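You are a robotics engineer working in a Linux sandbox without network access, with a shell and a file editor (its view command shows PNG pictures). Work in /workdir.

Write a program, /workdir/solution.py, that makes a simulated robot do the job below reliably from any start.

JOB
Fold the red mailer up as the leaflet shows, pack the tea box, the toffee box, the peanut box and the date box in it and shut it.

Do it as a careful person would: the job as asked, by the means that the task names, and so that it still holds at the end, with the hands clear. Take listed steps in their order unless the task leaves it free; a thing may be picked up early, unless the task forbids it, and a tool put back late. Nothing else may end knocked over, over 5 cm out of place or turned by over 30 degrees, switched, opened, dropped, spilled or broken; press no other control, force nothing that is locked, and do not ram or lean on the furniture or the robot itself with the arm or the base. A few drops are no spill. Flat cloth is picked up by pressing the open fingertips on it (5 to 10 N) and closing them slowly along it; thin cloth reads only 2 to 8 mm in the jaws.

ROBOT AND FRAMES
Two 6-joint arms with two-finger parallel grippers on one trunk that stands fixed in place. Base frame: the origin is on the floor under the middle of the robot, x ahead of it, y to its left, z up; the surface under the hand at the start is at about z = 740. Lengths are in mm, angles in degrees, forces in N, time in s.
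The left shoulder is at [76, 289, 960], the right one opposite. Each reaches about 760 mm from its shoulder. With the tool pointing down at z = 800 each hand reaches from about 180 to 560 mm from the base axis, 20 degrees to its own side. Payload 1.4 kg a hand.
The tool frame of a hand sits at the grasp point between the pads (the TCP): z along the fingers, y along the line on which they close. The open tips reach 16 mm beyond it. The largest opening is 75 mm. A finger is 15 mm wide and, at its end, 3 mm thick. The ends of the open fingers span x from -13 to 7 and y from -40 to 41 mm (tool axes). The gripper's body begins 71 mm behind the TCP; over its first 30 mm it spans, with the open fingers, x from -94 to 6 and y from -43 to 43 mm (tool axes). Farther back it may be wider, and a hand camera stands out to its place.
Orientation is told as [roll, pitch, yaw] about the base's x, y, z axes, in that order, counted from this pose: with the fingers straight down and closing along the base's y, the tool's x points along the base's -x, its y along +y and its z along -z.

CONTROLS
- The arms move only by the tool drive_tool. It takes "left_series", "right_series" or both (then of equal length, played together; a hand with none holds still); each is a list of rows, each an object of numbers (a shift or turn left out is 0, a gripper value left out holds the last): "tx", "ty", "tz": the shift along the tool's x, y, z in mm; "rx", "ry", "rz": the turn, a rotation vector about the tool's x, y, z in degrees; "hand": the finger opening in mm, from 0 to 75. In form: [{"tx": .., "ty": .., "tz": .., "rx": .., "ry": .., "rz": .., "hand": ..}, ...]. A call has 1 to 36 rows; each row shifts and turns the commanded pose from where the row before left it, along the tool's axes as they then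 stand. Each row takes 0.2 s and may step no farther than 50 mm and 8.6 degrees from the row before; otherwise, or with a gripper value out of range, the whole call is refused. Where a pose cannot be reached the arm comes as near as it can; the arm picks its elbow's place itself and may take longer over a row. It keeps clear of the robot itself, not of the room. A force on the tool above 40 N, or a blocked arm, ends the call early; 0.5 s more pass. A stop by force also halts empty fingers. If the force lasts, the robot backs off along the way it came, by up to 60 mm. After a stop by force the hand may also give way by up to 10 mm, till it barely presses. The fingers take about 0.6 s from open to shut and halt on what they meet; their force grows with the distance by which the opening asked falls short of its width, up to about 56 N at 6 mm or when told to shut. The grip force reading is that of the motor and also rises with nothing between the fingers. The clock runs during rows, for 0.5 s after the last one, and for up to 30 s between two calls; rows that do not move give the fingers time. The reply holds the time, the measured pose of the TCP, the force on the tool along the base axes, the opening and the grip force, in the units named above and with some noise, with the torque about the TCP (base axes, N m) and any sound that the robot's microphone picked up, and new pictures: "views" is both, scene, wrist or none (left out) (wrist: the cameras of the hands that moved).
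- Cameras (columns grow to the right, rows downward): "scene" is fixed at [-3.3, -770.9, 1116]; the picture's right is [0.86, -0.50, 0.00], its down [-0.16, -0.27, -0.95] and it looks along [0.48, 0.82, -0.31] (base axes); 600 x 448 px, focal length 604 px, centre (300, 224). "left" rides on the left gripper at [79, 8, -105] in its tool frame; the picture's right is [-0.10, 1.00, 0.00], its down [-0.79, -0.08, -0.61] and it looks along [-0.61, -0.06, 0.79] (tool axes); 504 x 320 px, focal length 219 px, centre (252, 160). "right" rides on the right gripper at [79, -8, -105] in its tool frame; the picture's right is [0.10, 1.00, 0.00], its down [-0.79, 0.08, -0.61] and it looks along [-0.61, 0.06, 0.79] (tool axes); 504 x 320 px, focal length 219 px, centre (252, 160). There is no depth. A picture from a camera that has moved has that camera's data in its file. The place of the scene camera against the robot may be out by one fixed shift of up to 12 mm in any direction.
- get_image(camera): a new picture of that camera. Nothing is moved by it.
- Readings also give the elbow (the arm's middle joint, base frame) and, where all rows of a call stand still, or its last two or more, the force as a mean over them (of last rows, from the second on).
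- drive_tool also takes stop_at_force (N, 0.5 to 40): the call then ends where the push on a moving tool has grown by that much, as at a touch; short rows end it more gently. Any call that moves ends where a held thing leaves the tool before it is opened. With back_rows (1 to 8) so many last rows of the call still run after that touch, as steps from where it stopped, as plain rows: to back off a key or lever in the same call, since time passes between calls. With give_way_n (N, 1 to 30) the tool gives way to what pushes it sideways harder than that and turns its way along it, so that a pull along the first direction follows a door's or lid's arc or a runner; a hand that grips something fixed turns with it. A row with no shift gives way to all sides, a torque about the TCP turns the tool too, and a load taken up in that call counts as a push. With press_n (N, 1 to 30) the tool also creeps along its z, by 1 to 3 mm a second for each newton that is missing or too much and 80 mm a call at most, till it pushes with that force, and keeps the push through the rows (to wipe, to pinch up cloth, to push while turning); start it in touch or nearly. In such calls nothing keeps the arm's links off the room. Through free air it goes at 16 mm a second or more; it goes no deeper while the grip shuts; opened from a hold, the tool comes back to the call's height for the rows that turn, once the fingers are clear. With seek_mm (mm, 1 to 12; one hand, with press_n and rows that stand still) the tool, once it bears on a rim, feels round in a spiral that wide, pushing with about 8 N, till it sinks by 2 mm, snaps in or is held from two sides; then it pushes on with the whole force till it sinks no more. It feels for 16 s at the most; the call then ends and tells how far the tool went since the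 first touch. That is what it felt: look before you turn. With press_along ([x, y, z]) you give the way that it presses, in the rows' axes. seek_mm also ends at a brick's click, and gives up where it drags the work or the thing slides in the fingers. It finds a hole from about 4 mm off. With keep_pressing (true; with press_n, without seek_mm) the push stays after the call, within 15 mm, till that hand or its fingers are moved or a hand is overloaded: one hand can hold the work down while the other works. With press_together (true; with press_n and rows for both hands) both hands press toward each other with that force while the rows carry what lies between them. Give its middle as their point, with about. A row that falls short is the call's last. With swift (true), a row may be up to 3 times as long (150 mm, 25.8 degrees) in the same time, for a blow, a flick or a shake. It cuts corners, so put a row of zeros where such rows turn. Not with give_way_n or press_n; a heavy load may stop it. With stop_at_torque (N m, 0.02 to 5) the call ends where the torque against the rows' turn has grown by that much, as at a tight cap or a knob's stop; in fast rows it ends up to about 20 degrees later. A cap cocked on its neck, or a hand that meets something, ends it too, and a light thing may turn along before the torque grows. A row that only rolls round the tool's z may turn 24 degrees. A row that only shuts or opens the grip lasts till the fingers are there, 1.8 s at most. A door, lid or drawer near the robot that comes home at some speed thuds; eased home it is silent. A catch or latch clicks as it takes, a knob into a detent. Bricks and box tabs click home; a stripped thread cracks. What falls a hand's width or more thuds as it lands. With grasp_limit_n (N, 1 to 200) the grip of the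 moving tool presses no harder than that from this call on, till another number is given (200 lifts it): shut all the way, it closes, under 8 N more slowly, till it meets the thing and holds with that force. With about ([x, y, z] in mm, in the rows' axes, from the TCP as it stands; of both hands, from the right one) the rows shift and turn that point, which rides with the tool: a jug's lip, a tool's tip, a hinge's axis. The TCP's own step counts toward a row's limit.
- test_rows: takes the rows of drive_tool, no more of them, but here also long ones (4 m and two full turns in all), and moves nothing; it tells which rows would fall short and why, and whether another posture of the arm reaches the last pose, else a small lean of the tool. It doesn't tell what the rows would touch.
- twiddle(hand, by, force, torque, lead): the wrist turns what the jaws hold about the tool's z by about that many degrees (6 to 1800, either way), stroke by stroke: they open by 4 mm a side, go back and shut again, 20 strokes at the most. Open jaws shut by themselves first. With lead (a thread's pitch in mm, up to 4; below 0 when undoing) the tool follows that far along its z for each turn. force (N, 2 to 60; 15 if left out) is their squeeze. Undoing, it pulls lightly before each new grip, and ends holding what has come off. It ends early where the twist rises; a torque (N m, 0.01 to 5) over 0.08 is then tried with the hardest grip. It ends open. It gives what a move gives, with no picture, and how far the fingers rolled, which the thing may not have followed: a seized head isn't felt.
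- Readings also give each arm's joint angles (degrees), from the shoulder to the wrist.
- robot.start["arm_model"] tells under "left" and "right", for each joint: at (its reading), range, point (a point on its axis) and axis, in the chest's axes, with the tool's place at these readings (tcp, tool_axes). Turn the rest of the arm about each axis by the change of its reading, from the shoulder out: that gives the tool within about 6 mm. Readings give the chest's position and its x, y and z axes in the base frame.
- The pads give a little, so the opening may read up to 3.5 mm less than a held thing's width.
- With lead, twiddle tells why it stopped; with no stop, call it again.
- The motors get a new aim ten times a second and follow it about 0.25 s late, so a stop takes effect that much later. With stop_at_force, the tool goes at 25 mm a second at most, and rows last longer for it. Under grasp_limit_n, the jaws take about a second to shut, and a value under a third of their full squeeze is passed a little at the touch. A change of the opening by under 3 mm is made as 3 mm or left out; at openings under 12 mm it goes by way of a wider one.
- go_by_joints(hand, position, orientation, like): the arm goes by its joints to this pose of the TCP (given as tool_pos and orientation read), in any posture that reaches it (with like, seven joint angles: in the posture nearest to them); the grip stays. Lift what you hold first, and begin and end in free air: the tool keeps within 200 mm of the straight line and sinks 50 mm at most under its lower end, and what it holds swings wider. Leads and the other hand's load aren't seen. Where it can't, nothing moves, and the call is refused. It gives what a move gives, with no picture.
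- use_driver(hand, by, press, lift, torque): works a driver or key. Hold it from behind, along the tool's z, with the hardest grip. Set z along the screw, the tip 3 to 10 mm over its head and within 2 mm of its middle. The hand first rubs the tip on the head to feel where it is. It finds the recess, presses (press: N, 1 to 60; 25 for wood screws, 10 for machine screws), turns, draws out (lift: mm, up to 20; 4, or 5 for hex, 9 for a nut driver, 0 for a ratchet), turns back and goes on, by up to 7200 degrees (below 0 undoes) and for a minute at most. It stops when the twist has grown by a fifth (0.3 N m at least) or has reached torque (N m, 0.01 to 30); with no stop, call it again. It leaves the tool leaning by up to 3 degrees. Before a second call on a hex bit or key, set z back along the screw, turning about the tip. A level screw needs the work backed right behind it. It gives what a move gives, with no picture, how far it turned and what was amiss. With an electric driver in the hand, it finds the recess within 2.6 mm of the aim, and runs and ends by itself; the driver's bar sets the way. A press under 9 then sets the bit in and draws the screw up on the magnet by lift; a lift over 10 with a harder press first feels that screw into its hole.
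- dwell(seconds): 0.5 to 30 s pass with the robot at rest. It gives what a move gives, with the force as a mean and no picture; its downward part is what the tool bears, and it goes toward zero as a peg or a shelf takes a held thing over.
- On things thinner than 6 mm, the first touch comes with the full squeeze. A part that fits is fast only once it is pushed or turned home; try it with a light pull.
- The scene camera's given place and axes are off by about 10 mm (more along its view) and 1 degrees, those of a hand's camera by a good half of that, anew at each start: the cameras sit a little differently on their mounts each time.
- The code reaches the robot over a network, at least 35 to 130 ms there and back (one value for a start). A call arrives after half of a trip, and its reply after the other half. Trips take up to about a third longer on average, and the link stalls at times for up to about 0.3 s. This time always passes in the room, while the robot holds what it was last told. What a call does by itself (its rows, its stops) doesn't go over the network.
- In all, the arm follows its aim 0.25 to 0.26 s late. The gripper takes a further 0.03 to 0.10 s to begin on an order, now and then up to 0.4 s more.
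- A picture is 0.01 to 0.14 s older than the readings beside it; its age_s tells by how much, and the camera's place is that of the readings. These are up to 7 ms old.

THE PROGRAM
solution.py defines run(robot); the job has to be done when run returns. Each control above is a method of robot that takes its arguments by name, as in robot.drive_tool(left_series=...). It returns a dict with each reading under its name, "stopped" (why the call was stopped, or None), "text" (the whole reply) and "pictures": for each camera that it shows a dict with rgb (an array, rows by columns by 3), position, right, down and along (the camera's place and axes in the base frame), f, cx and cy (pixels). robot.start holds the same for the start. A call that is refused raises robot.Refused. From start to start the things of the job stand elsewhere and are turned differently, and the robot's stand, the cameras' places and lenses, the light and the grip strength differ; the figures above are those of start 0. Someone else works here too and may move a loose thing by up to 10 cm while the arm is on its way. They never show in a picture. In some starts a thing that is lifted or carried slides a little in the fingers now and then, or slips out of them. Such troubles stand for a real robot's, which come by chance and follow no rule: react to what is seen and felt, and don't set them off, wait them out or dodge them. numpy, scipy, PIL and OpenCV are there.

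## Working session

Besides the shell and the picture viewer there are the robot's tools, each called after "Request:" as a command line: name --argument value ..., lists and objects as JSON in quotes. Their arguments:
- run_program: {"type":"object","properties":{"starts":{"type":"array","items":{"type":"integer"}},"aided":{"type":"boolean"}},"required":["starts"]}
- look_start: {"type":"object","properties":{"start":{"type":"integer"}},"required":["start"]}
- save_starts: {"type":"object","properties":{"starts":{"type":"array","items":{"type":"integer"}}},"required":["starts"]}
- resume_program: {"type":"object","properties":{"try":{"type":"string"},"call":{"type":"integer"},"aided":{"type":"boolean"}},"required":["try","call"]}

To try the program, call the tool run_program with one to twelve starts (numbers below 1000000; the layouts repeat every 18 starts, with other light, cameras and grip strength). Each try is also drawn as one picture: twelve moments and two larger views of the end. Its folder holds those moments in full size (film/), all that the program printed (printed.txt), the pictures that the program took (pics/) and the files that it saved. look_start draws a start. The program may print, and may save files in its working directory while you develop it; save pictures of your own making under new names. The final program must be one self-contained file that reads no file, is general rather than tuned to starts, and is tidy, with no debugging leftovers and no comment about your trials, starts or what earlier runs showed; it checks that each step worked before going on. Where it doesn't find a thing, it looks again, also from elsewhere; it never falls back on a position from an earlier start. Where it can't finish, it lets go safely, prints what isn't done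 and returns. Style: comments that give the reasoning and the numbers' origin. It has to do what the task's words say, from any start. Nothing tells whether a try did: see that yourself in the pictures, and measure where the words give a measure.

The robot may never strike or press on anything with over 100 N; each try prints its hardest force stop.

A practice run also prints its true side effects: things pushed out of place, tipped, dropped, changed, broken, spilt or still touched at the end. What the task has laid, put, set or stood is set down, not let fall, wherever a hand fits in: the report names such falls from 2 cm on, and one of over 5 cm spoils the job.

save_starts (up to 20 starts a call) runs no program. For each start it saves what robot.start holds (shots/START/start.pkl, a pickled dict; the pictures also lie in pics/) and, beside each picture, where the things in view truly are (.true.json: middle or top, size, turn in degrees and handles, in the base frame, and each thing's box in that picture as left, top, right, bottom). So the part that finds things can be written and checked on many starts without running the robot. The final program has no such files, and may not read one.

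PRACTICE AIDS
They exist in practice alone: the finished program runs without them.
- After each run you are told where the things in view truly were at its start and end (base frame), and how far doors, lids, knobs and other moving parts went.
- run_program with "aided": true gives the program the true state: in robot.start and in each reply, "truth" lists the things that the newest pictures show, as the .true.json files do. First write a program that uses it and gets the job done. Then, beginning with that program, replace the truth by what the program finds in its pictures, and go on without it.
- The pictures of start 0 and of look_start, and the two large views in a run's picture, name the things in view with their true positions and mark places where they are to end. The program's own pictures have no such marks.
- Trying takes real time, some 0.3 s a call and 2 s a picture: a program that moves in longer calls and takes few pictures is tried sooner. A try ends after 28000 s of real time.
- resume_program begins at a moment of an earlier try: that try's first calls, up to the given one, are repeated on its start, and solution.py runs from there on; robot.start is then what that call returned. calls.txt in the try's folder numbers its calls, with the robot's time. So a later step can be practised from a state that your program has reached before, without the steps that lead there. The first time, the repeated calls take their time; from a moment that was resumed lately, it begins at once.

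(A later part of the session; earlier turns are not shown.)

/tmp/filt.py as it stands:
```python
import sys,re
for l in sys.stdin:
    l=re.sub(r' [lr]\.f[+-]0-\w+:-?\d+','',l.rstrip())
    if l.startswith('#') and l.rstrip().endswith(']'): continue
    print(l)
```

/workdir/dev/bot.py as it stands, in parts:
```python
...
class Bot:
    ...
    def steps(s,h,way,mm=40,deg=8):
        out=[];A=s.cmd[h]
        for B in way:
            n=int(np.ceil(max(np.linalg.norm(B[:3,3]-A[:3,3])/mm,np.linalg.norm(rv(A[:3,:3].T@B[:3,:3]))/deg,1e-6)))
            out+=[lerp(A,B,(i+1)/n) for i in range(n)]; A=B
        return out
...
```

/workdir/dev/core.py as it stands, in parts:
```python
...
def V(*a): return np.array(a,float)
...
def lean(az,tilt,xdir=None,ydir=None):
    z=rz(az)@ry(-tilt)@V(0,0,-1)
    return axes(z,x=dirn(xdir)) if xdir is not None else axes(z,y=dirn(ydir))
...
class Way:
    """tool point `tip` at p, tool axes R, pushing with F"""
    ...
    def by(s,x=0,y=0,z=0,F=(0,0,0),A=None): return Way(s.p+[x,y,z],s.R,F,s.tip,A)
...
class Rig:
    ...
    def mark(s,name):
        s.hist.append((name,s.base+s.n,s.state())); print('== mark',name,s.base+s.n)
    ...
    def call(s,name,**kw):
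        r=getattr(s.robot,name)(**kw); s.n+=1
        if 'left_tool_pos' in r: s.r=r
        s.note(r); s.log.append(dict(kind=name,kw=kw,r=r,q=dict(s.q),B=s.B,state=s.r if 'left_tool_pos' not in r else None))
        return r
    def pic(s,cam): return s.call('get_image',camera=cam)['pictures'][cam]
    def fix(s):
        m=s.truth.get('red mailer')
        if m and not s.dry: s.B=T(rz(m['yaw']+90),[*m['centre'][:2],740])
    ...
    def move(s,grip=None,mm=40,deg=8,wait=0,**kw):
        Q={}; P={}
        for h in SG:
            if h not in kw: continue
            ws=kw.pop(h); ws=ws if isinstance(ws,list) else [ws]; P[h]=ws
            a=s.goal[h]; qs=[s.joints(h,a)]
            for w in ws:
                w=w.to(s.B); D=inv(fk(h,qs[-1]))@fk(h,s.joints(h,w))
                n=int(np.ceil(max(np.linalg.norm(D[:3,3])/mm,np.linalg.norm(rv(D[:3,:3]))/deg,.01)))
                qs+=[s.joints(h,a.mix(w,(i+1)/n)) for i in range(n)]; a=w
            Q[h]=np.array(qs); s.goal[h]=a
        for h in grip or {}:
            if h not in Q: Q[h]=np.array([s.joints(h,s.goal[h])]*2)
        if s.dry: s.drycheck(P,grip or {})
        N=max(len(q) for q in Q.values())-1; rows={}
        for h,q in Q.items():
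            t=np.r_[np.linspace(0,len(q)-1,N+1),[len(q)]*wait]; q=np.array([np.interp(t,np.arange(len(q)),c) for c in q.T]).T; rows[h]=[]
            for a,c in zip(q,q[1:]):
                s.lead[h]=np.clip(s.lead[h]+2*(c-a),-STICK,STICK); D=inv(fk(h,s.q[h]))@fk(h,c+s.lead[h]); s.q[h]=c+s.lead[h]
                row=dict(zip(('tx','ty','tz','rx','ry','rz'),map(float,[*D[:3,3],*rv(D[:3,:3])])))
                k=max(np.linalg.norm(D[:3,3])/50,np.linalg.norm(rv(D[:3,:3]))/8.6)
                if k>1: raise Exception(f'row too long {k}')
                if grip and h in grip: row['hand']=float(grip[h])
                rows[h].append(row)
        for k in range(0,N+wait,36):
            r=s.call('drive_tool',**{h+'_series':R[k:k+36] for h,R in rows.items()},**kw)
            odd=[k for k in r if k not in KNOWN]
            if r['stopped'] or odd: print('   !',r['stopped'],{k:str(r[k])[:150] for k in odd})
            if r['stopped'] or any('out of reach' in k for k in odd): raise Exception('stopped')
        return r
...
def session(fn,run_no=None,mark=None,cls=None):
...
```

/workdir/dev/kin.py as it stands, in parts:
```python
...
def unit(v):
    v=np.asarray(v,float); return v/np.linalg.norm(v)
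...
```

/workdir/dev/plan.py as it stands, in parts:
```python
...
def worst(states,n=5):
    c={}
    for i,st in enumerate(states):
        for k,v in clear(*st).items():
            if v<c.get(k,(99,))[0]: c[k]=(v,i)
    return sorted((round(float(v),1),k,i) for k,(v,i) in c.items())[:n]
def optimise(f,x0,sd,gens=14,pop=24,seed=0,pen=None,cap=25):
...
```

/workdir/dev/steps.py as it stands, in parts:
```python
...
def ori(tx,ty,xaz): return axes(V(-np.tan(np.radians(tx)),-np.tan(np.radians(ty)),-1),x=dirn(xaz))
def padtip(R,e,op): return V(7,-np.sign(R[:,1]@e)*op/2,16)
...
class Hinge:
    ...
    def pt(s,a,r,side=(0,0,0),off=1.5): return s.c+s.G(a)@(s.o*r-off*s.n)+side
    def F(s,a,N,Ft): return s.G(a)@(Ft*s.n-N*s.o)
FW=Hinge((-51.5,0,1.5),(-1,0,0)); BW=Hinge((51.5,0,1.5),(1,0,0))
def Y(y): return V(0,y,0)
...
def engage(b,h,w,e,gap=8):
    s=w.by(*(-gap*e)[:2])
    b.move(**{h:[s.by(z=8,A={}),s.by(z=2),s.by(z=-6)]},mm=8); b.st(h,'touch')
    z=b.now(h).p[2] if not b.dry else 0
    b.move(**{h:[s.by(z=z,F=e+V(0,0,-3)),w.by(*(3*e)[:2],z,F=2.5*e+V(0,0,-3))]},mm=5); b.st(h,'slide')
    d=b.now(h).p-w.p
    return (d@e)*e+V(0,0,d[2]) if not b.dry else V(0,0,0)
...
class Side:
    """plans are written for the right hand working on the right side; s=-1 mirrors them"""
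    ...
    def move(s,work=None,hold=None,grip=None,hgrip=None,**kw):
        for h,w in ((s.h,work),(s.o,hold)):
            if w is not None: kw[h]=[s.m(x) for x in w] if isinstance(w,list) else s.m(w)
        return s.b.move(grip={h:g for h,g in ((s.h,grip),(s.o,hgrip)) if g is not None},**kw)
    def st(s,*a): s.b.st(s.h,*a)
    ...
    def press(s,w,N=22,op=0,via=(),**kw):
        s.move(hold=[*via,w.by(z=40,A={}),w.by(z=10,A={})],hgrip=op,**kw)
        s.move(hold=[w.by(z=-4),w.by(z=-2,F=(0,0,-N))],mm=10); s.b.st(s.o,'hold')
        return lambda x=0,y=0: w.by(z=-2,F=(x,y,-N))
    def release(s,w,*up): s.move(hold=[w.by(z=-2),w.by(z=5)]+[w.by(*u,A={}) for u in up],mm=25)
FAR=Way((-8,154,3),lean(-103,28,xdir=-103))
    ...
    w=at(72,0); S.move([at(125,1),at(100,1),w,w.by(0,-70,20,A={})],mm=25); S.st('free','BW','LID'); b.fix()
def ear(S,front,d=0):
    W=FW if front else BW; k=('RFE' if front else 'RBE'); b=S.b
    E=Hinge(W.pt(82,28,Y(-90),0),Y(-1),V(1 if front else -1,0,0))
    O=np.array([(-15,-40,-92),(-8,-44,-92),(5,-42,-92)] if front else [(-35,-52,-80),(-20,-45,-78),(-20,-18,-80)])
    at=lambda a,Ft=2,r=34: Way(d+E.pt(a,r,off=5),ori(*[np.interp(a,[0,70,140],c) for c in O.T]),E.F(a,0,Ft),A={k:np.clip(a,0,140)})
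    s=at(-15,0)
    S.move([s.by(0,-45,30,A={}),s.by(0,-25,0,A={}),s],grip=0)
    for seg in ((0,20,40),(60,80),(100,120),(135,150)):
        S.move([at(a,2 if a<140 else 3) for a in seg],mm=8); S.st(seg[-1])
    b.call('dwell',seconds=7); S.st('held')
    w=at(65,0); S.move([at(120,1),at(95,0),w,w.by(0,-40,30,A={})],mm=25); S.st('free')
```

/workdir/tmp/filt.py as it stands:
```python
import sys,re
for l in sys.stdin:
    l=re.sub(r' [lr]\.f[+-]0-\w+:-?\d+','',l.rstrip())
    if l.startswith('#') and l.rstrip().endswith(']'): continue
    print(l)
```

```bash
cd /workdir; python3 - <<'EOF'
s=open('dev/steps.py').read()
s=s[:s.index('def ear(')]
s+='''def ear(S,front,d=0):
    W=FW if front else BW; k=('RFE' if front else 'RBE'); b=S.b
    E=Hinge(W.pt(82,11.5,Y(-90),0),Y(-1),V(1 if front else -1,0,0))
    O=np.array([(-22,-35,-85),(-11,-46,-76),(10,-42,-80)] if front else [(2,-43,-195),(-24,-38,-203),(-43,-46,-214)])
    at=lambda a,Ft=1.8,r=36,off=6: Way(d+E.pt(a,r,off=off),ori(*[np.interp(a,[0,70,150],c) for c in O.T]),E.F(a,0,Ft),A={k:np.clip(a,0,150)})
    s=at(0,0,36,24)
    S.move([s.by(0,-50,45,A={}),s.by(0,-35,5,A={}),s],grip=0); S.st('behind')
    for seg in ((0,20,40),(60,80),(100,120),(135,150)):
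        S.move([at(a) for a in seg],mm=8); S.st(seg[-1])
    b.call('dwell',seconds=3); S.st('held')
    w=at(70,0); S.move([at(130,1),at(110,.5),at(90,0),w,w.by(0,-40,30,A={})],mm=10); S.st('free')
    if b.dry: b.A[S.P+k[1:]]=90
'''
open('dev/steps.py','w').write(s)
EOF
cat > solution.py <<'EOF'
import sys; sys.path.insert(0,'/workdir/dev')
from steps import *
def f(b):
    d=V(0,0,-2); b.A['BW']=80
    S=Side(b,'right'); ear(S,0,d)
    S.move(Way((-20,-190,90),ori(-10,-35,-130)))
    ear(S,1,d); b.pic('scene'); b.mark('rears')
    S.move(Way((-20,-190,110),ori(-10,-30,-160)))
    S.release(FAR,(0,20,80)); b.fix()
    S=Side(b,'left'); S.press(FAR,op=60,via=[FAR.by(0,0,100)])
    ear(S,0,d); S.move(Way((-20,-190,90),ori(-10,-35,-130))); ear(S,1,d); b.pic('scene'); b.mark('ears')
run=session(f,30,'back')
EOF
./dry | python3 tmp/filt.py
```

```text
dry time 81
```

Request:
resume_program --try "030_start17" --call 46 --aided true

```text
start 17: the program ran to its end; ended at 197 s after 36 calls; force stops 0; side effects: favour right side is still touched; favour right inner is still touched; picture: runs/032_start17/film.png
truly, at the start (base frame, mm): red mailer middle [432.0, 25.0, 741.0], turned -90.0 degrees; tea box middle [442.0, 459.0, 749.0], turned -10.0 degrees; red mailer inside top [436.0, 25.0, 743.0], turned -90.0 degrees; toffee box middle [561.0, 333.0, 749.0], turned 17.0 degrees; peanut box middle [483.0, -364.0, 749.0], turned -113.0 degrees; date box middle [665.0, -302.0, 749.0], turned 169.0 degrees; red mailer left front ear middle [352.0, 137.0, 741.0], turned to -0.0 degrees (shut 90.0, open 0.0); red mailer front wall middle [351.0, 25.0, 741.0], turned to 0.0 degrees (shut 90.0, open 0.0); red mailer left outer wall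 middle [433.0, 149.0, 741.0], turned to -0.0 degrees (shut 90.0, open 0.0); red mailer left wall top middle [433.0, 182.0, 741.0], turned to -0.0 degrees (shut 90.0, open 0.0); red mailer left inner wall middle [433.0, 215.0, 741.0], turned to -0.0 degrees (shut 90.0, open 0.0); red mailer left back ear middle [513.0, 137.0, 741.0], turned to 0.0 degrees (shut 90.0, open 0.0); red mailer right front ear middle [351.0, -88.0, 741.0], turned to -0.0 degrees (shut 90.0, open 0.0); red mailer back wall middle [514.0, 24.0, 741.0], turned to -0.0 degrees (shut 90.0, open 0.0); red mailer right outer wall middle [432.0, -99.0, 741.0], turned to -0.0 degrees (shut 90.0, open 0.0); red mailer left lid wing middle [595.0, 128.0, 741.0], turned to 0.0 degrees (shut 90.0, open 0.0)
truly, at the end (base frame, mm): red mailer middle [412.0, 7.0, 742.0], turned -90.0 degrees; tea box middle [442.0, 459.0, 749.0], turned -10.0 degrees; red mailer inside top [416.0, 7.0, 743.0], turned -90.0 degrees; toffee box middle [561.0, 333.0, 749.0], turned 17.0 degrees; peanut box middle [483.0, -364.0, 749.0], turned -113.0 degrees; red mailer right wall top middle [411.0, -151.0, 741.0], turned to 0.1 degrees (shut 90.0, open 0.0); red mailer right inner wall middle [411.0, -184.0, 741.0], turned to -0.0 degrees (shut 90.0, open 0.0); red mailer right outer wall middle [411.0, -117.0, 741.0], turned to -0.0 degrees (shut 90.0, open 0.0); red mailer left wall top middle [413.0, 165.0, 742.0], turned to -0.0 degrees (shut 90.0, open 0.0); red mailer left inner wall middle [413.0, 198.0, 742.0], turned to 0.0 degrees (shut 90.0, open 0.0); red mailer left outer wall middle [413.0, 131.0, 742.0], turned to 0.0 degrees (shut 90.0, open 0.0); red mailer left front ear middle [374.0, 98.0, 776.0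], turned to 87.2 degrees (shut 90.0, open 0.0); red mailer right front ear middle [373.0, -83.0, 776.0], turned to 88.7 degrees (shut 90.0, open 0.0); red mailer right back ear middle [451.0, -87.0, 776.0], turned to 80.3 degrees (shut 90.0, open 0.0); red mailer left back ear middle [452.0, 99.0, 776.0], turned to 83.5 degrees (shut 90.0, open 0.0); red mailer left lid wing middle [497.0, 110.0, 847.0], turned to 0.0 degrees (shut 90.0, open 0.0)
truly, parts that move: red mailer left front ear turns from 90 (shut) to 0 (open) degrees: -0 at the start, -1.1 to 152.9 on the way, 87.2 at the end; red mailer front wall turns from 90 (shut) to 0 (open) degrees: 0 at the start, 0 to 85 on the way, 73.3 at the end; red mailer left outer wall turns from 90 (shut) to 0 (open) degrees: -0 at the start, -0.3 to 0.4 on the way, 0 at the end; red mailer left wall top turns from 90 (shut) to 0 (open) degrees: -0 at the start, -0 to 0.2 on the way, -0 at the end; red mailer left inner wall turns from 90 (shut) to 0 (open) degrees: -0 at the start, -0 to 0.1 on the way, 0 at the end; red mailer left back ear turns from 90 (shut) to 0 (open) degrees: 0 at the start, -6.7 to 146.9 on the way, 83.5 at the end; red mailer right front ear turns from 90 (shut) to 0 (open) degrees: -0 at the start, -1.1 to 155.3 on the way, 88.7 at the end; red mailer back wall turns from 90 (shut) to 0 (open) degrees: -0 at the start, -0 to 80.6 on the way, 71.9 at the end
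```

```bash
cd /workdir; ./o; ./p 2
```

```text
47 behind r [  74.5 -125.6   11.4] F [-0.  -0.3  0.3] op0 [412, 6, 742] -90.0  BW=80 FW=80 LBE=-1 LFE=-1 LID=5 RBE=-1 RFE=-1 RLW=2 TF=-1
48 40 r [  33.2 -118.6   12.9] F [-1.3  0.5 -0.2] op0 [412, 6, 742] -90.0  FW=79 RBE=45
49 80 r [ 16.5 -99.3  12.8] F [-0.3  0.9  0.2] op0 [412, 6, 742] -90.0  RBE=82
50 120 r [ 20.6 -75.9  14.3] F [ 0.6  1.4 -0.6] op0 [412, 6, 742] -90.0  BW=78 RBE=115
51 150 r [ 31.5 -63.   13.3] F [1.1 1.  0.1] op0 [412, 6, 742] -90.0  BW=72 FW=80 RBE=141
52 held r [ 31.5 -63.   13.4] F [1.1 1.  0.1] op0 [412, 6, 742] -90.0  
53 free r [  19.2 -147.9   40.1] F [ 0.1  0.1 -0.2] op0 [412, 6, 742] -90.0  BW=73 FW=79 RBE=80
55 behind r [ -77.5 -124.5   12.8] F [ 0.4  0.1 -0.1] op0 [412, 6, 742] -90.0  FW=80
56 40 r [ -37.4 -120.8   11.8] F [ 1.9  1.4 -1.4] op0 [412, 6, 742] -90.0  FW=85 RFE=28
57 80 r [-19.8 -99.7  12.4] F [0.5 1.2 0.1] op0 [412, 6, 742] -90.0  FW=82 RFE=84
58 120 r [-22.2 -73.5  13.5] F [-0.7  0.2  1.3] op0 [412, 6, 742] -90.0  BW=72 FW=76 RFE=127
59 150 r [-37.6 -60.4  11.3] F [-1.  -0.2  0.9] op0 [412, 6, 742] -90.0  FW=73 RFE=155
60 held r [-37.5 -60.5  11.5] F [-0.9 -0.   0.6] op0 [412, 6, 742] -90.0  
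61 free r [ -22.  -148.3   42. ] F [ 0.4  0.5 -0.9] op0 [412, 6, 742] -90.0  BW=73 FW=72 RFE=89
== mark rears 62
66 hold r [ -12.3 -156.4   -2.1] F [ -0.2  -0.  -21.3] op60 [412, 7, 742] -90.0  FW=73
67 behind l [ 77.2 126.1  12.6] F [ 0.4 -0.4 -0.4] op0 [412, 7, 742] -90.0  BW=72 FW=72
68 40 l [ 32.8 119.5  12.8] F [-1.1 -0.8 -0.2] op0 [412, 7, 742] -90.0  BW=79 FW=73 LBE=43
69 80 l [ 19.1 100.4  13.9] F [ 0.6 -2.3 -1. ] op0 [412, 7, 742] -90.0  LBE=78
70 120 l [21.5 76.3 13.5] F [ 1.  -1.9 -0.7] op0 [412, 7, 742] -90.0  BW=78 LBE=115
71 150 l [33.6 62.6 14.6] F [ 1.6 -1.6 -0.8] op0 [412, 7, 742] -90.0  BW=72 LBE=147
72 held l [33.3 62.6 14.5] F [ 1.7 -1.8 -1. ] op0 [412, 7, 742] -90.0  
73 free l [ 22.4 148.6  41.8] F [ 0.3 -0.5 -0.4] op0 [412, 7, 742] -90.0  BW=71 LBE=84
75 behind l [-77.5 125.5  12. ] F [ 0.9 -0.6 -1.7] op0 [412, 7, 742] -90.0  
76 40 l [-35.4 120.5  11.8] F [ 2.4 -1.8 -1.6] op0 [412, 7, 742] -90.0  FW=85 LFE=36
77 80 l [-16.3  99.8  13.4] F [ 0.5 -1.6 -0.3] op0 [412, 7, 742] -90.0  FW=82 LFE=84
78 120 l [-21.   75.   12.9] F [-0.4 -1.5 -1.2] op0 [412, 7, 742] -90.0  BW=72 FW=77 LFE=124
79 150 l [-36.   61.1  11.4] F [-0.7 -1.1 -1.1] op0 [412, 7, 742] -90.0  FW=73 LFE=153
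80 held l [-36.   61.1  11.5] F [-0.7 -1.1 -1. ] op0 [412, 7, 742] -90.0  
81 free l [-20.4 148.2  42.2] F [ 0.7 -0.6 -0.6] op0 [412, 7, 742] -90.0  BW=71 LFE=87
== mark ears 82
== mark end 82
```

```bash
cd /workdir; cat >> dev/steps.py <<'EOF'
def chainpt(ow,phi,r,x=0,off=1.5):
    """point r along the right inner wall's outer face; outer wall at ow, the two top creases sharing phi"""
    u=lambda a: V(0,-np.cos(np.radians(a)),np.sin(np.radians(a)))
    return V(x,-93.25,1.5)+61.15*u(ow)+6.7*u(ow+phi/2)+r*u(ow+phi)-off*u(ow+phi+90),u(ow+phi),u(ow+phi+90)
def chainA(ow,phi): return {'ROW':ow,'RWT':phi/2,'RIW':phi/2}
EOF
cat > tmp/s3.py <<'EOF'
import sys,time; sys.path.insert(0,'/workdir/dev')
from plan import *
from steps import *
def f(hx,hy,tx,ty,xa,px,x,ptilt):
    H=Way((hx,hy,3),ori(tx,ty,xa),F=(0,-3,-20)); S=[]
    A0={'BW':81,'FW':81,'RFE':88,'RBE':88,'LFE':88,'LBE':88}
    for ow,phi,r,op,ty_ in ((0,0,57,0,-15),(45,25,45,0,-15),(90,25,38,0,-10),(90,60,38,56,ptilt),(90,100,38,52,ptilt),(90,135,38,38,0),(90,180,38,10,0)):
        R=ori(px,ty_,180); p,_,_=chainpt(ow,phi,r,x)
        S.append(({**A0,**chainA(ow,phi)},{'left':(H,0),'right':(Way(p,R,tip=(7,np.sign(R[1,1])*(op/2+(2.5 if phi<90 else 0)),16)),op)},{'left':('base',),'right':('RIW','RWT','ROW','RFE','RBE')}))
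    return S
for xa in (90,130,-110):
      optimise(f,dict(hx=5,hy=45,tx=-8,ty=18,xa=xa,px=-30,x=-10,ptilt=0),dict(hx=8,hy=10,tx=6,ty=8,xa=15,px=5,x=4,ptilt=3),gens=14,pop=24,pen=lambda hy,x,**k:max(0,hy-60)+max(0,abs(x)-12))
EOF
python3 tmp/s3.py
```

```text
{'hx': -8, 'hy': 39, 'tx': -20, 'ty': 22, 'xa': 142, 'px': -39, 'x': -8, 'ptilt': -3} [(4.0, 'l.body-LID', 0), (4.5, 'r.f+1-RIW', 6), (4.5, 'r.f+1-RWT', 6), (4.8, 'r.f-1-ROW', 6), (6.0, 'l.f+3-LFE', 0)]
{'hx': 12, 'hy': 41, 'tx': -29, 'ty': 23, 'xa': 146, 'px': -39, 'x': -10, 'ptilt': -5} [(3.8, 'l.f+3-LID', 0), (4.5, 'r.f+1-RIW', 6), (4.5, 'r.f+1-RWT', 6), (4.8, 'r.f-1-ROW', 6), (6.0, 'l.f+3-LFE', 0)]
{'hx': 4, 'hy': 45, 'tx': -8, 'ty': 16, 'xa': -113, 'px': -39, 'x': -9, 'ptilt': -10} [(-4.2, 'l.f-3-LBE', 0), (0.9, 'l.f+3-LFE', 0), (1.9, 'l.body-LLW', 0), (4.5, 'r.f+1-RIW', 6), (4.5, 'r.f+1-RWT', 6)]
```

```bash
cd /workdir; sed -i '/^for xa in/,$d' tmp/s3.py; cat >> tmp/s3.py <<'EOF'
for a in ((2,35,-5,24,90),(5,25,-6,25,90),(5,30,-8,18,100),(0,30,-12,22,120),(5,25,-6,15,90)):
    print(a,[w for w in worst(f(*a,-35,-8,-3),14) if not w[1].startswith('r.f') or 'hand' in w[1]][:5])
EOF
python3 tmp/s3.py
```

```text
(2, 35, -5, 24, 90) [(-8.8, 'l.f-3-hand', 5), (-3.3, 'l.hand-arm', 6), (-3.2, 'l.f+3-hand', 2), (-0.9, 'r.f+2-hand', 4), (9.8, 'r.hand-arm', 5)]
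(5, 25, -6, 25, 90) [(-9.9, 'l.f+3-hand', 4), (-9.7, 'l.f-3-hand', 5), (-6.6, 'r.f+3-hand', 4), (-6.1, 'r.body-hand', 5), (-1.4, 'l.hand-arm', 6)]
(5, 30, -8, 18, 100) [(-15.5, 'l.body-hand', 4), (-15.0, 'r.f+3-hand', 5), (-14.4, 'r.f+2-hand', 4), (-8.7, 'l.f-3-hand', 3), (-8.4, 'r.body-hand', 6)]
(0, 30, -12, 22, 120) [(-11.4, 'r.f+3-hand', 5), (-10.6, 'l.body-hand', 5), (-9.9, 'r.f+1-hand', 4), (-5.1, 'l.f-3-hand', 6), (-3.1, 'r.body-hand', 6)]
(5, 25, -6, 15, 90) [(-20.7, 'l.body-hand', 4), (-19.7, 'r.body-hand', 5), (-17.3, 'r.f+1-hand', 4), (-17.0, 'r.hand-arm', 4), (-15.7, 'l.hand-arm', 0)]
```

```bash
cd /workdir; sed -i '/^for a in/,$d' tmp/s3.py; cat >> tmp/s3.py <<'EOF'
for a in ((0,45,-8,25,110),(0,42,-12,24,125),(0,48,-5,24,90),(0,40,-17,24,135),(0,52,-8,20,105)):
    print(a,[w for w in worst(f(*a,-35,-8,-3),14) if not w[1].startswith('r.f') or 'hand' in w[1]][:4])
EOF
python3 tmp/s3.py
cat >> dev/steps.py <<'EOF'
def restore(S,d):
    b=S.b
    at=lambda a,Ft=0: Way(d+FW.pt(a,48,Y(-70),5),ori(-10,-30,-90),FW.F(a,0,Ft),A={'FW':max(a,73)})
    S.move([at(50).by(0,-80,20),at(50),at(70),at(92,1)],mm=20); S.st('fw')
    S.move([at(70),at(55),at(55).by(0,-110,30)],mm=15)
    at=lambda a,Ft=0: Way(d+BW.pt(a,122,Y(-102),4),ori(0,-38,-90),BW.F(a,0,Ft),A={'BW':np.clip(a,72,92)})
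    s=at(56); S.move([s.by(-60,-80,0,A={}),s.by(0,-70,10,A={}),s.by(0,-40,0,A={}),s])
    S.move([at(72),at(94,1)],mm=20); S.st('bw')
    S.move([at(78),at(66),at(66).by(0,-80,10)],mm=15); S.st('restored','FW','BW')
    if b.dry: b.A.update(FW=80,BW=80)
MID=Way((0,45,3),ori(-9,25,115))
def side_lift(S):
    b=S.b; e=V(0,1,0); op=40; x=-24
    R=rx(12)@lean(0,25,xdir=180); tip=padtip(R,e,op); w=Way((x,-218,0),R,tip=tip)
    push=S.press(MID,N=18,via=[MID.by(-30,30,100)],work=w.by(0,-8,30),grip=op)
    d=engage(b,S.h,S.m(w),S.m(Way(e,R)).p); d=S.m(Way(d,R)).p
    def at(a,N=4.5,Ft=1.1):
        p,u,n=chainpt(a,min(a,22),57,x); u=unit(p-V(x,-93,0))
        return Way(d+p,R,-N*u+Ft*min(1,a/8)*np.cross(u,[1,0,0]),tip,chainA(a,min(a,22)))
    S.move(w.by(*d,F=(0,4.5,-2)),push(0,-2),mm=6)
    for seg in ((4,8,12),(16,20),(25,30),(35,40)):
        S.move([at(a) for a in seg],mm=10); S.st(seg[-1])
    S.move([at(25,3),at(18,1,0),at(16,0,0).by(0,-20)],push(),mm=15); S.st('set'); return d
def side_roll(S,d):
    b=S.b; x=-8; sy=np.sign(ori(-35,0,180)[1,1])
    def at(ow,phi,r,op,F=2.5,ty=-3,under=0):
        p,u,n=chainpt(ow,phi,r,x,2.5)
        return Way(d+p-Z*under,ori(-35,ty,180),F*n,(7,sy*(op/2+(2.5 if phi<90 else 0)),16),chainA(ow,phi))
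    s=at(8,0,57,0,0,-18); s.p[2]=d[2]+4
    S.move([s.by(0,-25,15),s.by(0,-15),s.by(0,4,F=(0,3,0))],grip=0,mm=15); S.st('under')
    for seg in (((20,15,57,0,1,-18,10),(35,20,55,0,1,-18,8)),((55,22,45,0,1.2,-15),(75,24,38,0,1.3,-10)),((90,25,38,0,1.5,-5),(92,45,38,0))):
        S.move([at(*a) for a in seg],mm=12); S.st(seg[-1][:2])
    S.move(at(92,60,38,56),grip=56,wait=3); S.st('open')
    for a in ((91,80,38,56),(90,100,38,52),(90,118,38,46),(90,135,38,38),(90,155,38,27),(90,170,38,16)):
        S.move(at(*a),grip=a[3],mm=6,grasp_limit_n=20); S.st(a[:2])
    w=at(90,180,38,10,0); S.move(w,grip=0,wait=5); S.st('shut'); b.pic('scene')
    S.move(grip=26,wait=3); S.st('opened'); S.move(w.by(-35,-8,60,A={}),mm=20); S.st('off')
EOF
cat > solution.py <<'EOF'
import sys; sys.path.insert(0,'/workdir/dev')
from steps import *
def f(b):
    d=V(0,0,-2); S=Side(b,'left'); restore(S,d)
    S.move(Way((-30,-200,110),ori(-25,-15,-160))); S.release(FAR,(0,20,100)); b.fix(); b.mark('restored')
    d=side_lift(S); b.mark('lifted'); side_roll(S,d); b.pic('left'); b.mark('side')
run=session(f,32,'ears')
EOF
./dry | python3 tmp/filt.py
```

```text
(0, 45, -8, 25, 110) [(-7.0, 'l.f-3-hand', 5), (4.2, 'r.f+4-hand', 4), (4.4, 'r.f+2-hand', 5), (4.8, 'l.body-LID', 0)]
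(0, 42, -12, 24, 125) [(-0.4, 'l.body-LID', 0), (1.7, 'l.body-hand', 5), (5.4, 'r.f+4-hand', 5), (6.3, 'l.f-3-hand', 6)]
(0, 48, -5, 24, 90) [(-8.7, 'l.hand-arm', 6), (-7.2, 'l.f+3-hand', 5), (7.0, 'l.body-LFE', 0), (10.1, 'l.body-LBE', 0)]
(0, 40, -17, 24, 135) [(0.4, 'l.body-LID', 0), (5.8, 'l.body-hand', 5), (8.2, 'l.body-FW', 0), (9.0, 'r.f+4-hand', 5)]
(0, 52, -8, 20, 105) [(-5.7, 'l.f-3-hand', 5), (-3.4, 'l.f+3-hand', 6), (2.9, 'r.f+2-hand', 5), (4.4, 'r.f+3-hand', 4)]
# {'FW': 73} [-86.2  70.   33.1] l.f+1-LFE:1
# {'FW': 73} [-83.1  70.   36. ] l.f+1-LFE:2
# {} [  0. -45.  43.] r.body-LID:3 r.body-TF:5
# {} [  0. -45.  13.] r.body-LID:-0
# {} [-24. 226.   8.] r.body-LID:-1
# {'LOW': 4, 'LWT': 2.0, 'LIW': 2.0} [-24.  217.6  12.9] r.body-LID:-1
# {'LOW': 8, 'LWT': 4.0, 'LIW': 4.0} [-24.  215.6  25.7] r.body-LID:-1
# {'LOW': 12, 'LWT': 6.0, 'LIW': 6.0} [-24.  212.1  38.1] r.body-LID:-1
# {'LOW': 16, 'LWT': 8.0, 'LIW': 8.0} [-24.  207.3  50. ] r.body-LID:-1
# {'LOW': 20, 'LWT': 10.0, 'LIW': 10.0} [-24.  201.1  61.3] r.body-LID:-1
# {'LOW': 25, 'LWT': 11.0, 'LIW': 11.0} [-24.  194.1  71.9] r.body-LID:-1
# {'LOW': 30, 'LWT': 11.0, 'LIW': 11.0} [-24.  187.5  80.5] r.body-LID:-1
# {'LOW': 35, 'LWT': 11.0, 'LIW': 11.0} [-24.  180.3  88.4] r.body-LID:-1
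# {'LOW': 40, 'LWT': 11.0, 'LIW': 11.0} [-24.  172.4  95.6] r.body-LID:-1
# {'LOW': 25, 'LWT': 11.0, 'LIW': 11.0} [-24.  194.1  71.9] r.body-LID:-1
# {'LOW': 18, 'LWT': 9.0, 'LIW': 9.0} [-24.  204.4  55.7] r.body-LID:-1
# {'LOW': 20, 'LWT': 7.5, 'LIW': 7.5} [ -8.  204.8  46.2] r.body-LID:-1
# {'LOW': 35, 'LWT': 10.0, 'LIW': 10.0} [ -8.  181.7  76.9] r.body-LID:-1
# {'LOW': 55, 'LWT': 11.0, 'LIW': 11.0} [ -8.  143.6 101. ] r.body-LID:-1
# {'LOW': 75, 'LWT': 12.0, 'LIW': 12.0} [ -8.  106.  105.2] r.body-LID:-1
# {'LOW': 90, 'LWT': 12.5, 'LIW': 12.5} [ -8.   78.  104.7] r.body-LID:-1
# {'LOW': 92, 'LWT': 22.5, 'LIW': 22.5} [-8.  62.3 96.5] r.body-LID:-1
# {'LOW': 92, 'LWT': 30.0, 'LIW': 30.0} [-8.  55.2 88.3] r.body-LID:-1
# {'LOW': 91, 'LWT': 40.0, 'LIW': 40.0} [-8.  50.6 76.1] r.body-LID:-1
# {'LOW': 90, 'LWT': 50.0, 'LIW': 50.0} [-8.  50.3 62.8] r.body-LID:-1 ARMS f-2-body:20
# {'LOW': 90, 'LWT': 59.0, 'LIW': 59.0} [-8.  52.8 50.5] r.body-LID:-1 ARMS f-2-body:20
# {'LOW': 90, 'LWT': 67.5, 'LIW': 67.5} [-8.  58.4 40.1] l.f+1-LWT:4 r.body-LID:-1 ARMS f-2-body:23
# {'LOW': 90, 'LWT': 77.5, 'LIW': 77.5} [-8.  68.4 30.7] l.f+2-LWT:4 r.body-LID:-1
# {'LOW': 90, 'LWT': 85.0, 'LIW': 85.0} [-8.  77.5 26.2] l.f+2-LWT:2 r.body-LID:-1
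# {'LOW': 90, 'LWT': 90.0, 'LIW': 90.0} [-8.  84.  24.6] l.f-1-LWT:-5 l.f-1-LIW:-6 r.body-LID:-1
# {} [-43.   92.   84.7] r.body-LID:-1
dry time 58
```

```bash
cd /workdir; sed -i 's/^MID=.*/MID=Way((-2,46,3),ori(-6,24,96))/' dev/steps.py; ./dry | python3 tmp/filt.py | tail -12
```

```text
# {'FW': 73} [-86.2  70.   33.1] l.f+1-LFE:1
# {'FW': 73} [-83.1  70.   36. ] l.f+1-LFE:2
# {'LOW': 90, 'LWT': 50.0, 'LIW': 50.0} [-8.  50.3 62.8] ARMS f-2-body:19
# {'LOW': 90, 'LWT': 59.0, 'LIW': 59.0} [-8.  52.8 50.5] ARMS f-4-f+3:20
# {'LOW': 90, 'LWT': 67.5, 'LIW': 67.5} [-8.  58.4 40.1] l.f+1-LWT:4 ARMS body-f+3:24
# {'LOW': 90, 'LWT': 77.5, 'LIW': 77.5} [-8.  68.4 30.7] l.f+2-LWT:4
# {'LOW': 90, 'LWT': 85.0, 'LIW': 85.0} [-8.  77.5 26.2] l.f+2-LWT:2
# {'LOW': 90, 'LWT': 90.0, 'LIW': 90.0} [-8.  84.  24.6] l.f-1-LWT:-5 l.f-1-LIW:-6
dry time 59
```

Request:
resume_program --try "032_start17" --call 82 --aided true

```text
start 17: the program ran to its end; ended at 257 s after 33 calls; force stops 0; side effects: favour is still touched; picture: runs/033_start17/film.png
truly, at the start (base frame, mm): red mailer middle [432.0, 25.0, 741.0], turned -90.0 degrees; tea box middle [442.0, 459.0, 749.0], turned -10.0 degrees; red mailer inside top [436.0, 25.0, 743.0], turned -90.0 degrees; toffee box middle [561.0, 333.0, 749.0], turned 17.0 degrees; peanut box middle [483.0, -364.0, 749.0], turned -113.0 degrees; date box middle [665.0, -302.0, 749.0], turned 169.0 degrees; red mailer left front ear middle [352.0, 137.0, 741.0], turned to -0.0 degrees (shut 90.0, open 0.0); red mailer front wall middle [351.0, 25.0, 741.0], turned to 0.0 degrees (shut 90.0, open 0.0); red mailer left outer wall middle [433.0, 149.0, 741.0], turned to -0.0 degrees (shut 90.0, open 0.0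); red mailer left wall top middle [433.0, 182.0, 741.0], turned to -0.0 degrees (shut 90.0, open 0.0); red mailer left inner wall middle [433.0, 215.0, 741.0], turned to -0.0 degrees (shut 90.0, open 0.0); red mailer left back ear middle [513.0, 137.0, 741.0], turned to 0.0 degrees (shut 90.0, open 0.0); red mailer right front ear middle [351.0, -88.0, 741.0], turned to -0.0 degrees (shut 90.0, open 0.0); red mailer back wall middle [514.0, 24.0, 741.0], turned to -0.0 degrees (shut 90.0, open 0.0); red mailer right outer wall middle [432.0, -99.0, 741.0], turned to -0.0 degrees (shut 90.0, open 0.0); red mailer left lid wing middle [595.0, 128.0, 741.0], turned to 0.0 degrees (shut 90.0, open 0.0)
truly, at the end (base frame, mm): red mailer middle [412.0, 7.0, 741.0], turned -90.0 degrees; tea box middle [442.0, 459.0, 749.0], turned -10.0 degrees; toffee box middle [561.0, 333.0, 749.0], turned 17.0 degrees; red mailer right front ear middle [376.0, -83.0, 774.0], turned to 88.7 degrees (shut 90.0, open 0.0); red mailer right back ear middle [446.0, -87.0, 774.0], turned to 80.3 degrees (shut 90.0, open 0.0); red mailer left front ear middle [377.0, 98.0, 774.0], turned to 87.2 degrees (shut 90.0, open 0.0); red mailer front wall middle [354.0, 7.0, 771.0], turned to 78.4 degrees (shut 90.0, open 0.0); red mailer right outer wall middle [411.0, -117.0, 742.0], turned to 0.0 degrees (shut 90.0, open 0.0); red mailer back wall middle [469.0, 7.0, 772.0], turned to 80.5 degrees (shut 90.0, open 0.0); red mailer left back ear middle [447.0, 99.0, 774.0], turned to 83.5 degrees (shut 90.0, open 0.0); red mailer left outer wall middle [413.0, 131.0, 742.0], turned to 0.0 degrees (shut 90.0, open 0.0); red mailer left lid wing middle [481.0, 111.0, 851.0], turned to 1.5 degrees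 (shut 90.0, open 0.0); red mailer left wall top middle [413.0, 165.0, 742.0], turned to 0.0 degrees (shut 90.0, open 0.0); red mailer right lid wing middle [479.0, -98.0, 851.0], turned to 1.4 degrees (shut 90.0, open 0.0); red mailer lid middle [481.0, 7.0, 851.0], turned to 1.3 degrees (shut 90.0, open 0.0); red mailer right inner wall middle [411.0, -184.0, 742.0], turned to -0.0 degrees (shut 90.0, open 0.0)
truly, parts that move: red mailer left front ear turns from 90 (shut) to 0 (open) degrees: -0 at the start, -1.1 to 152.9 on the way, 87.2 at the end; red mailer front wall turns from 90 (shut) to 0 (open) degrees: 0 at the start, 0 to 91.1 on the way, 78.4 at the end; red mailer left outer wall turns from 90 (shut) to 0 (open) degrees: -0 at the start, -0.1 to 8.7 on the way, 0 at the end; red mailer left wall top turns from 90 (shut) to 0 (open) degrees: -0 at the start, -0 to 9.9 on the way, 0 at the end; red mailer left inner wall turns from 90 (shut) to 0 (open) degrees: -0 at the start, -0 to 9.3 on the way, 0.1 at the end; red mailer left back ear turns from 90 (shut) to 0 (open) degrees: 0 at the start, -1 to 146.9 on the way, 83.5 at the end; red mailer right front ear turns from 90 (shut) to 0 (open) degrees: -0 at the start, -1.1 to 155.3 on the way, 88.7 at the end; red mailer back wall turns from 90 (shut) to 0 (open) degrees: -0 at the start, -0 to 80.7 on the way, 80.5 at the end
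```

```bash
cd /workdir; ./o; ./p 2
```

```text
83 fw l [-53.6  69.9  48. ] F [ 1.1 -0.3 -0.5] op0 [412, 7, 742] -90.0  BW=71 FW=91 LBE=84 LFE=87 LID=5 RBE=80 RFE=89 RLW=1 TF=-1
86 bw l [ 43.6 102.9 120.4] F [-0.4 -0.3 -0.2] op0 [412, 7, 742] -90.0  BW=93 FW=81 LID=4 LLW=6
87 restored l [106.9 182.4 121.7] F [ 0.6 -0.6 -1.5] op0 [412, 7, 742] -90.0  BW=81 FW=80 LLW=2
== mark restored 89
91 hold r [ -8.  -48.5  -0.8] F [  0.   -0.2 -16.6] op0 [412, 7, 741] -90.0  LID=1
92 touch l [-24.3 227.7  -1.6] F [ 2.9 -1.3 -7.6] op40 [412, 7, 741] -90.0  
93 slide l [-25.2 219.3  -1.3] F [ 1.1 -3.6 -5.6] op40 [412, 7, 741] -90.0  
95 12 l [-24.8 209.1  38.3] F [ 0.6 -4.  -1.5] op40 [412, 7, 741] -90.0  LIW=9 LOW=9 LWT=10
96 20 l [-22.9 187.   62.5] F [-0.  -1.5 -0.7] op40 [412, 7, 741] -90.0  LIW=0 LOW=1 LWT=0
97 30 l [-27.6 170.2  79.4] F [ 0.1 -0.3 -0.4] op40 [412, 7, 741] -90.0  
98 40 l [-28.5 157.   92.9] F [ 0.2 -0.2 -1.2] op40 [412, 7, 741] -90.0  
99 set l [-25.1 229.2  47.6] F [ 0.3 -0.1 -0.3] op40 [412, 7, 741] -90.0  
== mark lifted 99
100 under l [ -9.6 216.    1.6] F [ 2.9 -5.  -6. ] op0 [412, 7, 741] -90.0  LOW=0
101 (35, 20) l [ -4.3 178.2  81.1] F [ 0.6 -0.5 -1.2] op0 [412, 7, 741] -90.0  
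102 (75, 24) l [ -7.6 100.6 105.9] F [ 0.2 -0.1 -0.3] op0 [412, 7, 741] -90.0  
103 (92, 45) l [-12.5  56.9  91.3] F [-0.5  0.2  1.2] op0 [412, 7, 741] -90.0  
104 open l [-16.2  56.9  80.7] F [ 0.4 -0.5 -0.7] op56 [412, 7, 741] -90.0  
105 (91, 80) l [-19.   58.4  63.7] F [-0.1  0.1  0.5] op56 [412, 7, 741] -90.0  
106 (90, 100) l [-17.8  64.1  50. ] F [-0.4  0.   0.8] op52 [412, 7, 741] -90.0  
107 (90, 118) l [-19.   70.8  36.3] F [-0.2 -0.2  0.4] op45 [412, 7, 741] -90.0  
108 (90, 135) l [-18.1  79.9  27.2] F [-0.4 -0.2  0.7] op38 [412, 7, 741] -90.0  
109 (90, 155) l [-16.4  90.8  19.6] F [-0.2 -0.2  0.6] op27 [412, 7, 741] -90.0  LFE=86
110 (90, 170) l [-14.9  98.8  17.2] F [-0.  -0.2  0.1] op16 [412, 7, 741] -90.0  LFE=68
111 shut l [-9.3 85.8 23.4] F [0.  0.1 0. ] op3 [412, 7, 741] -90.0  FW=78 LFE=87
113 opened l [-9.3 85.9 23.3] F [ 0.1 -0.1 -0.5] op26 [412, 7, 741] -90.0  
114 off l [-42.5  94.5  84.3] F [-0.5  0.1  1. ] op26 [412, 7, 741] -90.0  
== mark side 115
== mark end 115
```

```bash
cd /workdir; python3 - <<'EOF'
s=open('dev/steps.py').read()
a=s.index("    def at(a,N=4.5,Ft=1.1):"); b=s.index("def side_roll")
s=s[:a]+'''    def at(a,N=None,Ft=2):
        p,u,n=chainpt(0,a,57,x,1); N=np.interp(a,[5,20],[4.5,7]) if N is None else N
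        return Way(d+p,R,-N*u+Ft*min(1,a/20)*n,tip,chainA(0,a))
    S.move(w.by(*d,F=(0,4.5,-2)),push(0,-2),mm=6)
    for seg in ((5,10,20),(30,40),(50,),(60,)):
        S.move([at(a) for a in seg],push(0,-4),mm=7); S.st(seg[-1])
    S.move([at(45,4),at(30,1,0),at(25,0,0).by(0,-15)],push(),mm=8); S.st('set'); return d
'''+s[b:]
a=s.index("    def at(ow,phi,r,op,F=2.5"); b=s.index("    S.move(at(92,60,38,56)")
s=s[:a]+'''    def at(ow,phi,r,op,F=2.5,ty=-3,under=0,tx=-35):
        p,u,n=chainpt(ow,phi,r,x,2.5); R=ori(tx,ty,180)
        return Way(d+p+R[:,2]*under,R,F*n,(7,sy*(op/2+(2.5 if phi<90 else 0)),16),chainA(ow,phi))
    s=at(0,20,57,0,0,-45,16,-20); s.p[2]=max(s.p[2],d[2]+4)
    S.move([s.by(0,-30,15),s.by(0,-20),s.by(0,3,F=(0,1,0))],grip=0,mm=15); S.st('under')
    for seg in (((10,25,57,0,1,-45,16,-20),(25,30,57,0,1,-42,16,-22)),((45,35,42,0,1.2,-30,0,-26),(70,35,40,0,1.3,-18,0,-30)),((90,35,38,0,1.5,-8),(92,48,38,0))):
        S.move([at(*a) for a in seg],mm=12); S.st(seg[-1][:2])
'''+s[b:]
open('dev/steps.py','w').write(s)
s=open('dev/core.py').read()
s=s.replace('''            Q[h]=np.array(qs); s.goal[h]=a''','''            Q[h]=np.array(qs); s.goal[h]=a''')
open('dev/core.py','w').write(s)
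EOF
cat > solution.py <<'EOF'
import sys; sys.path.insert(0,'/workdir/dev')
from steps import *
def f(b):
    S=Side(b,'left')
    d=side_lift(S); b.mark('lifted'); side_roll(S,d); b.pic('left'); b.mark('side')
run=session(f,33,'restored')
EOF
./dry | python3 tmp/filt.py
```

```text
# {'LOW': 90, 'LWT': 50.0, 'LIW': 50.0} [-8.  50.3 62.8] ARMS f-2-body:19
# {'LOW': 90, 'LWT': 59.0, 'LIW': 59.0} [-8.  52.8 50.5] ARMS f-4-f+3:20
# {'LOW': 90, 'LWT': 67.5, 'LIW': 67.5} [-8.  58.4 40.1] l.f+1-LWT:4 ARMS body-f+3:24
# {'LOW': 90, 'LWT': 77.5, 'LIW': 77.5} [-8.  68.4 30.7] l.f+2-LWT:4
# {'LOW': 90, 'LWT': 85.0, 'LIW': 85.0} [-8.  77.5 26.2] l.f+2-LWT:2
# {'LOW': 90, 'LWT': 90.0, 'LIW': 90.0} [-8.  84.  24.6] l.f-1-LWT:-5 l.f-1-LIW:-6
dry time 42
```

```bash
cd /workdir && cat solution.py && ls dev tmp runs | head -120
```

```text
import sys; sys.path.insert(0,'/workdir/dev')
from steps import *
def f(b):
    S=Side(b,'left')
    d=side_lift(S); b.mark('lifted'); side_roll(S,d); b.pic('left'); b.mark('side')
run=session(f,33,'restored')
dev:
__pycache__
bot.py
core.py
geo.py
kin.py
mont.py
plan.py
steps.py

runs:
002_start17
003_start17
004_start17
005_start17
006_start17
007_start17
008_start17
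009_start17
010_start17
011_start17
012_start17
013_start17
014_start17
015_start17
016_start17
017_start17
018_start17
019_start17
020_start17
021_start17
022_start17
023_start17
024_start17
025_start17
026_start17
027_start17
028_start17
029_start17
030_start17
031_start17
032_start17
033_start17

tmp:
al.pkl
filt.py
fit.py
g1.py
g2.py
g3.py
g4.py
gr.py
half.py
hist.pkl
lag.py
leaf.png
leaf.py
log.pkl
m.png
m2.png
out.txt
piv.py
poses.npy
rect.py
rect2.py
s1.py
s2.py
s3.py
scenes0.png
scenes1.png
state.pkl
steps_old.py
stiff.py
t1.py
top.py
```

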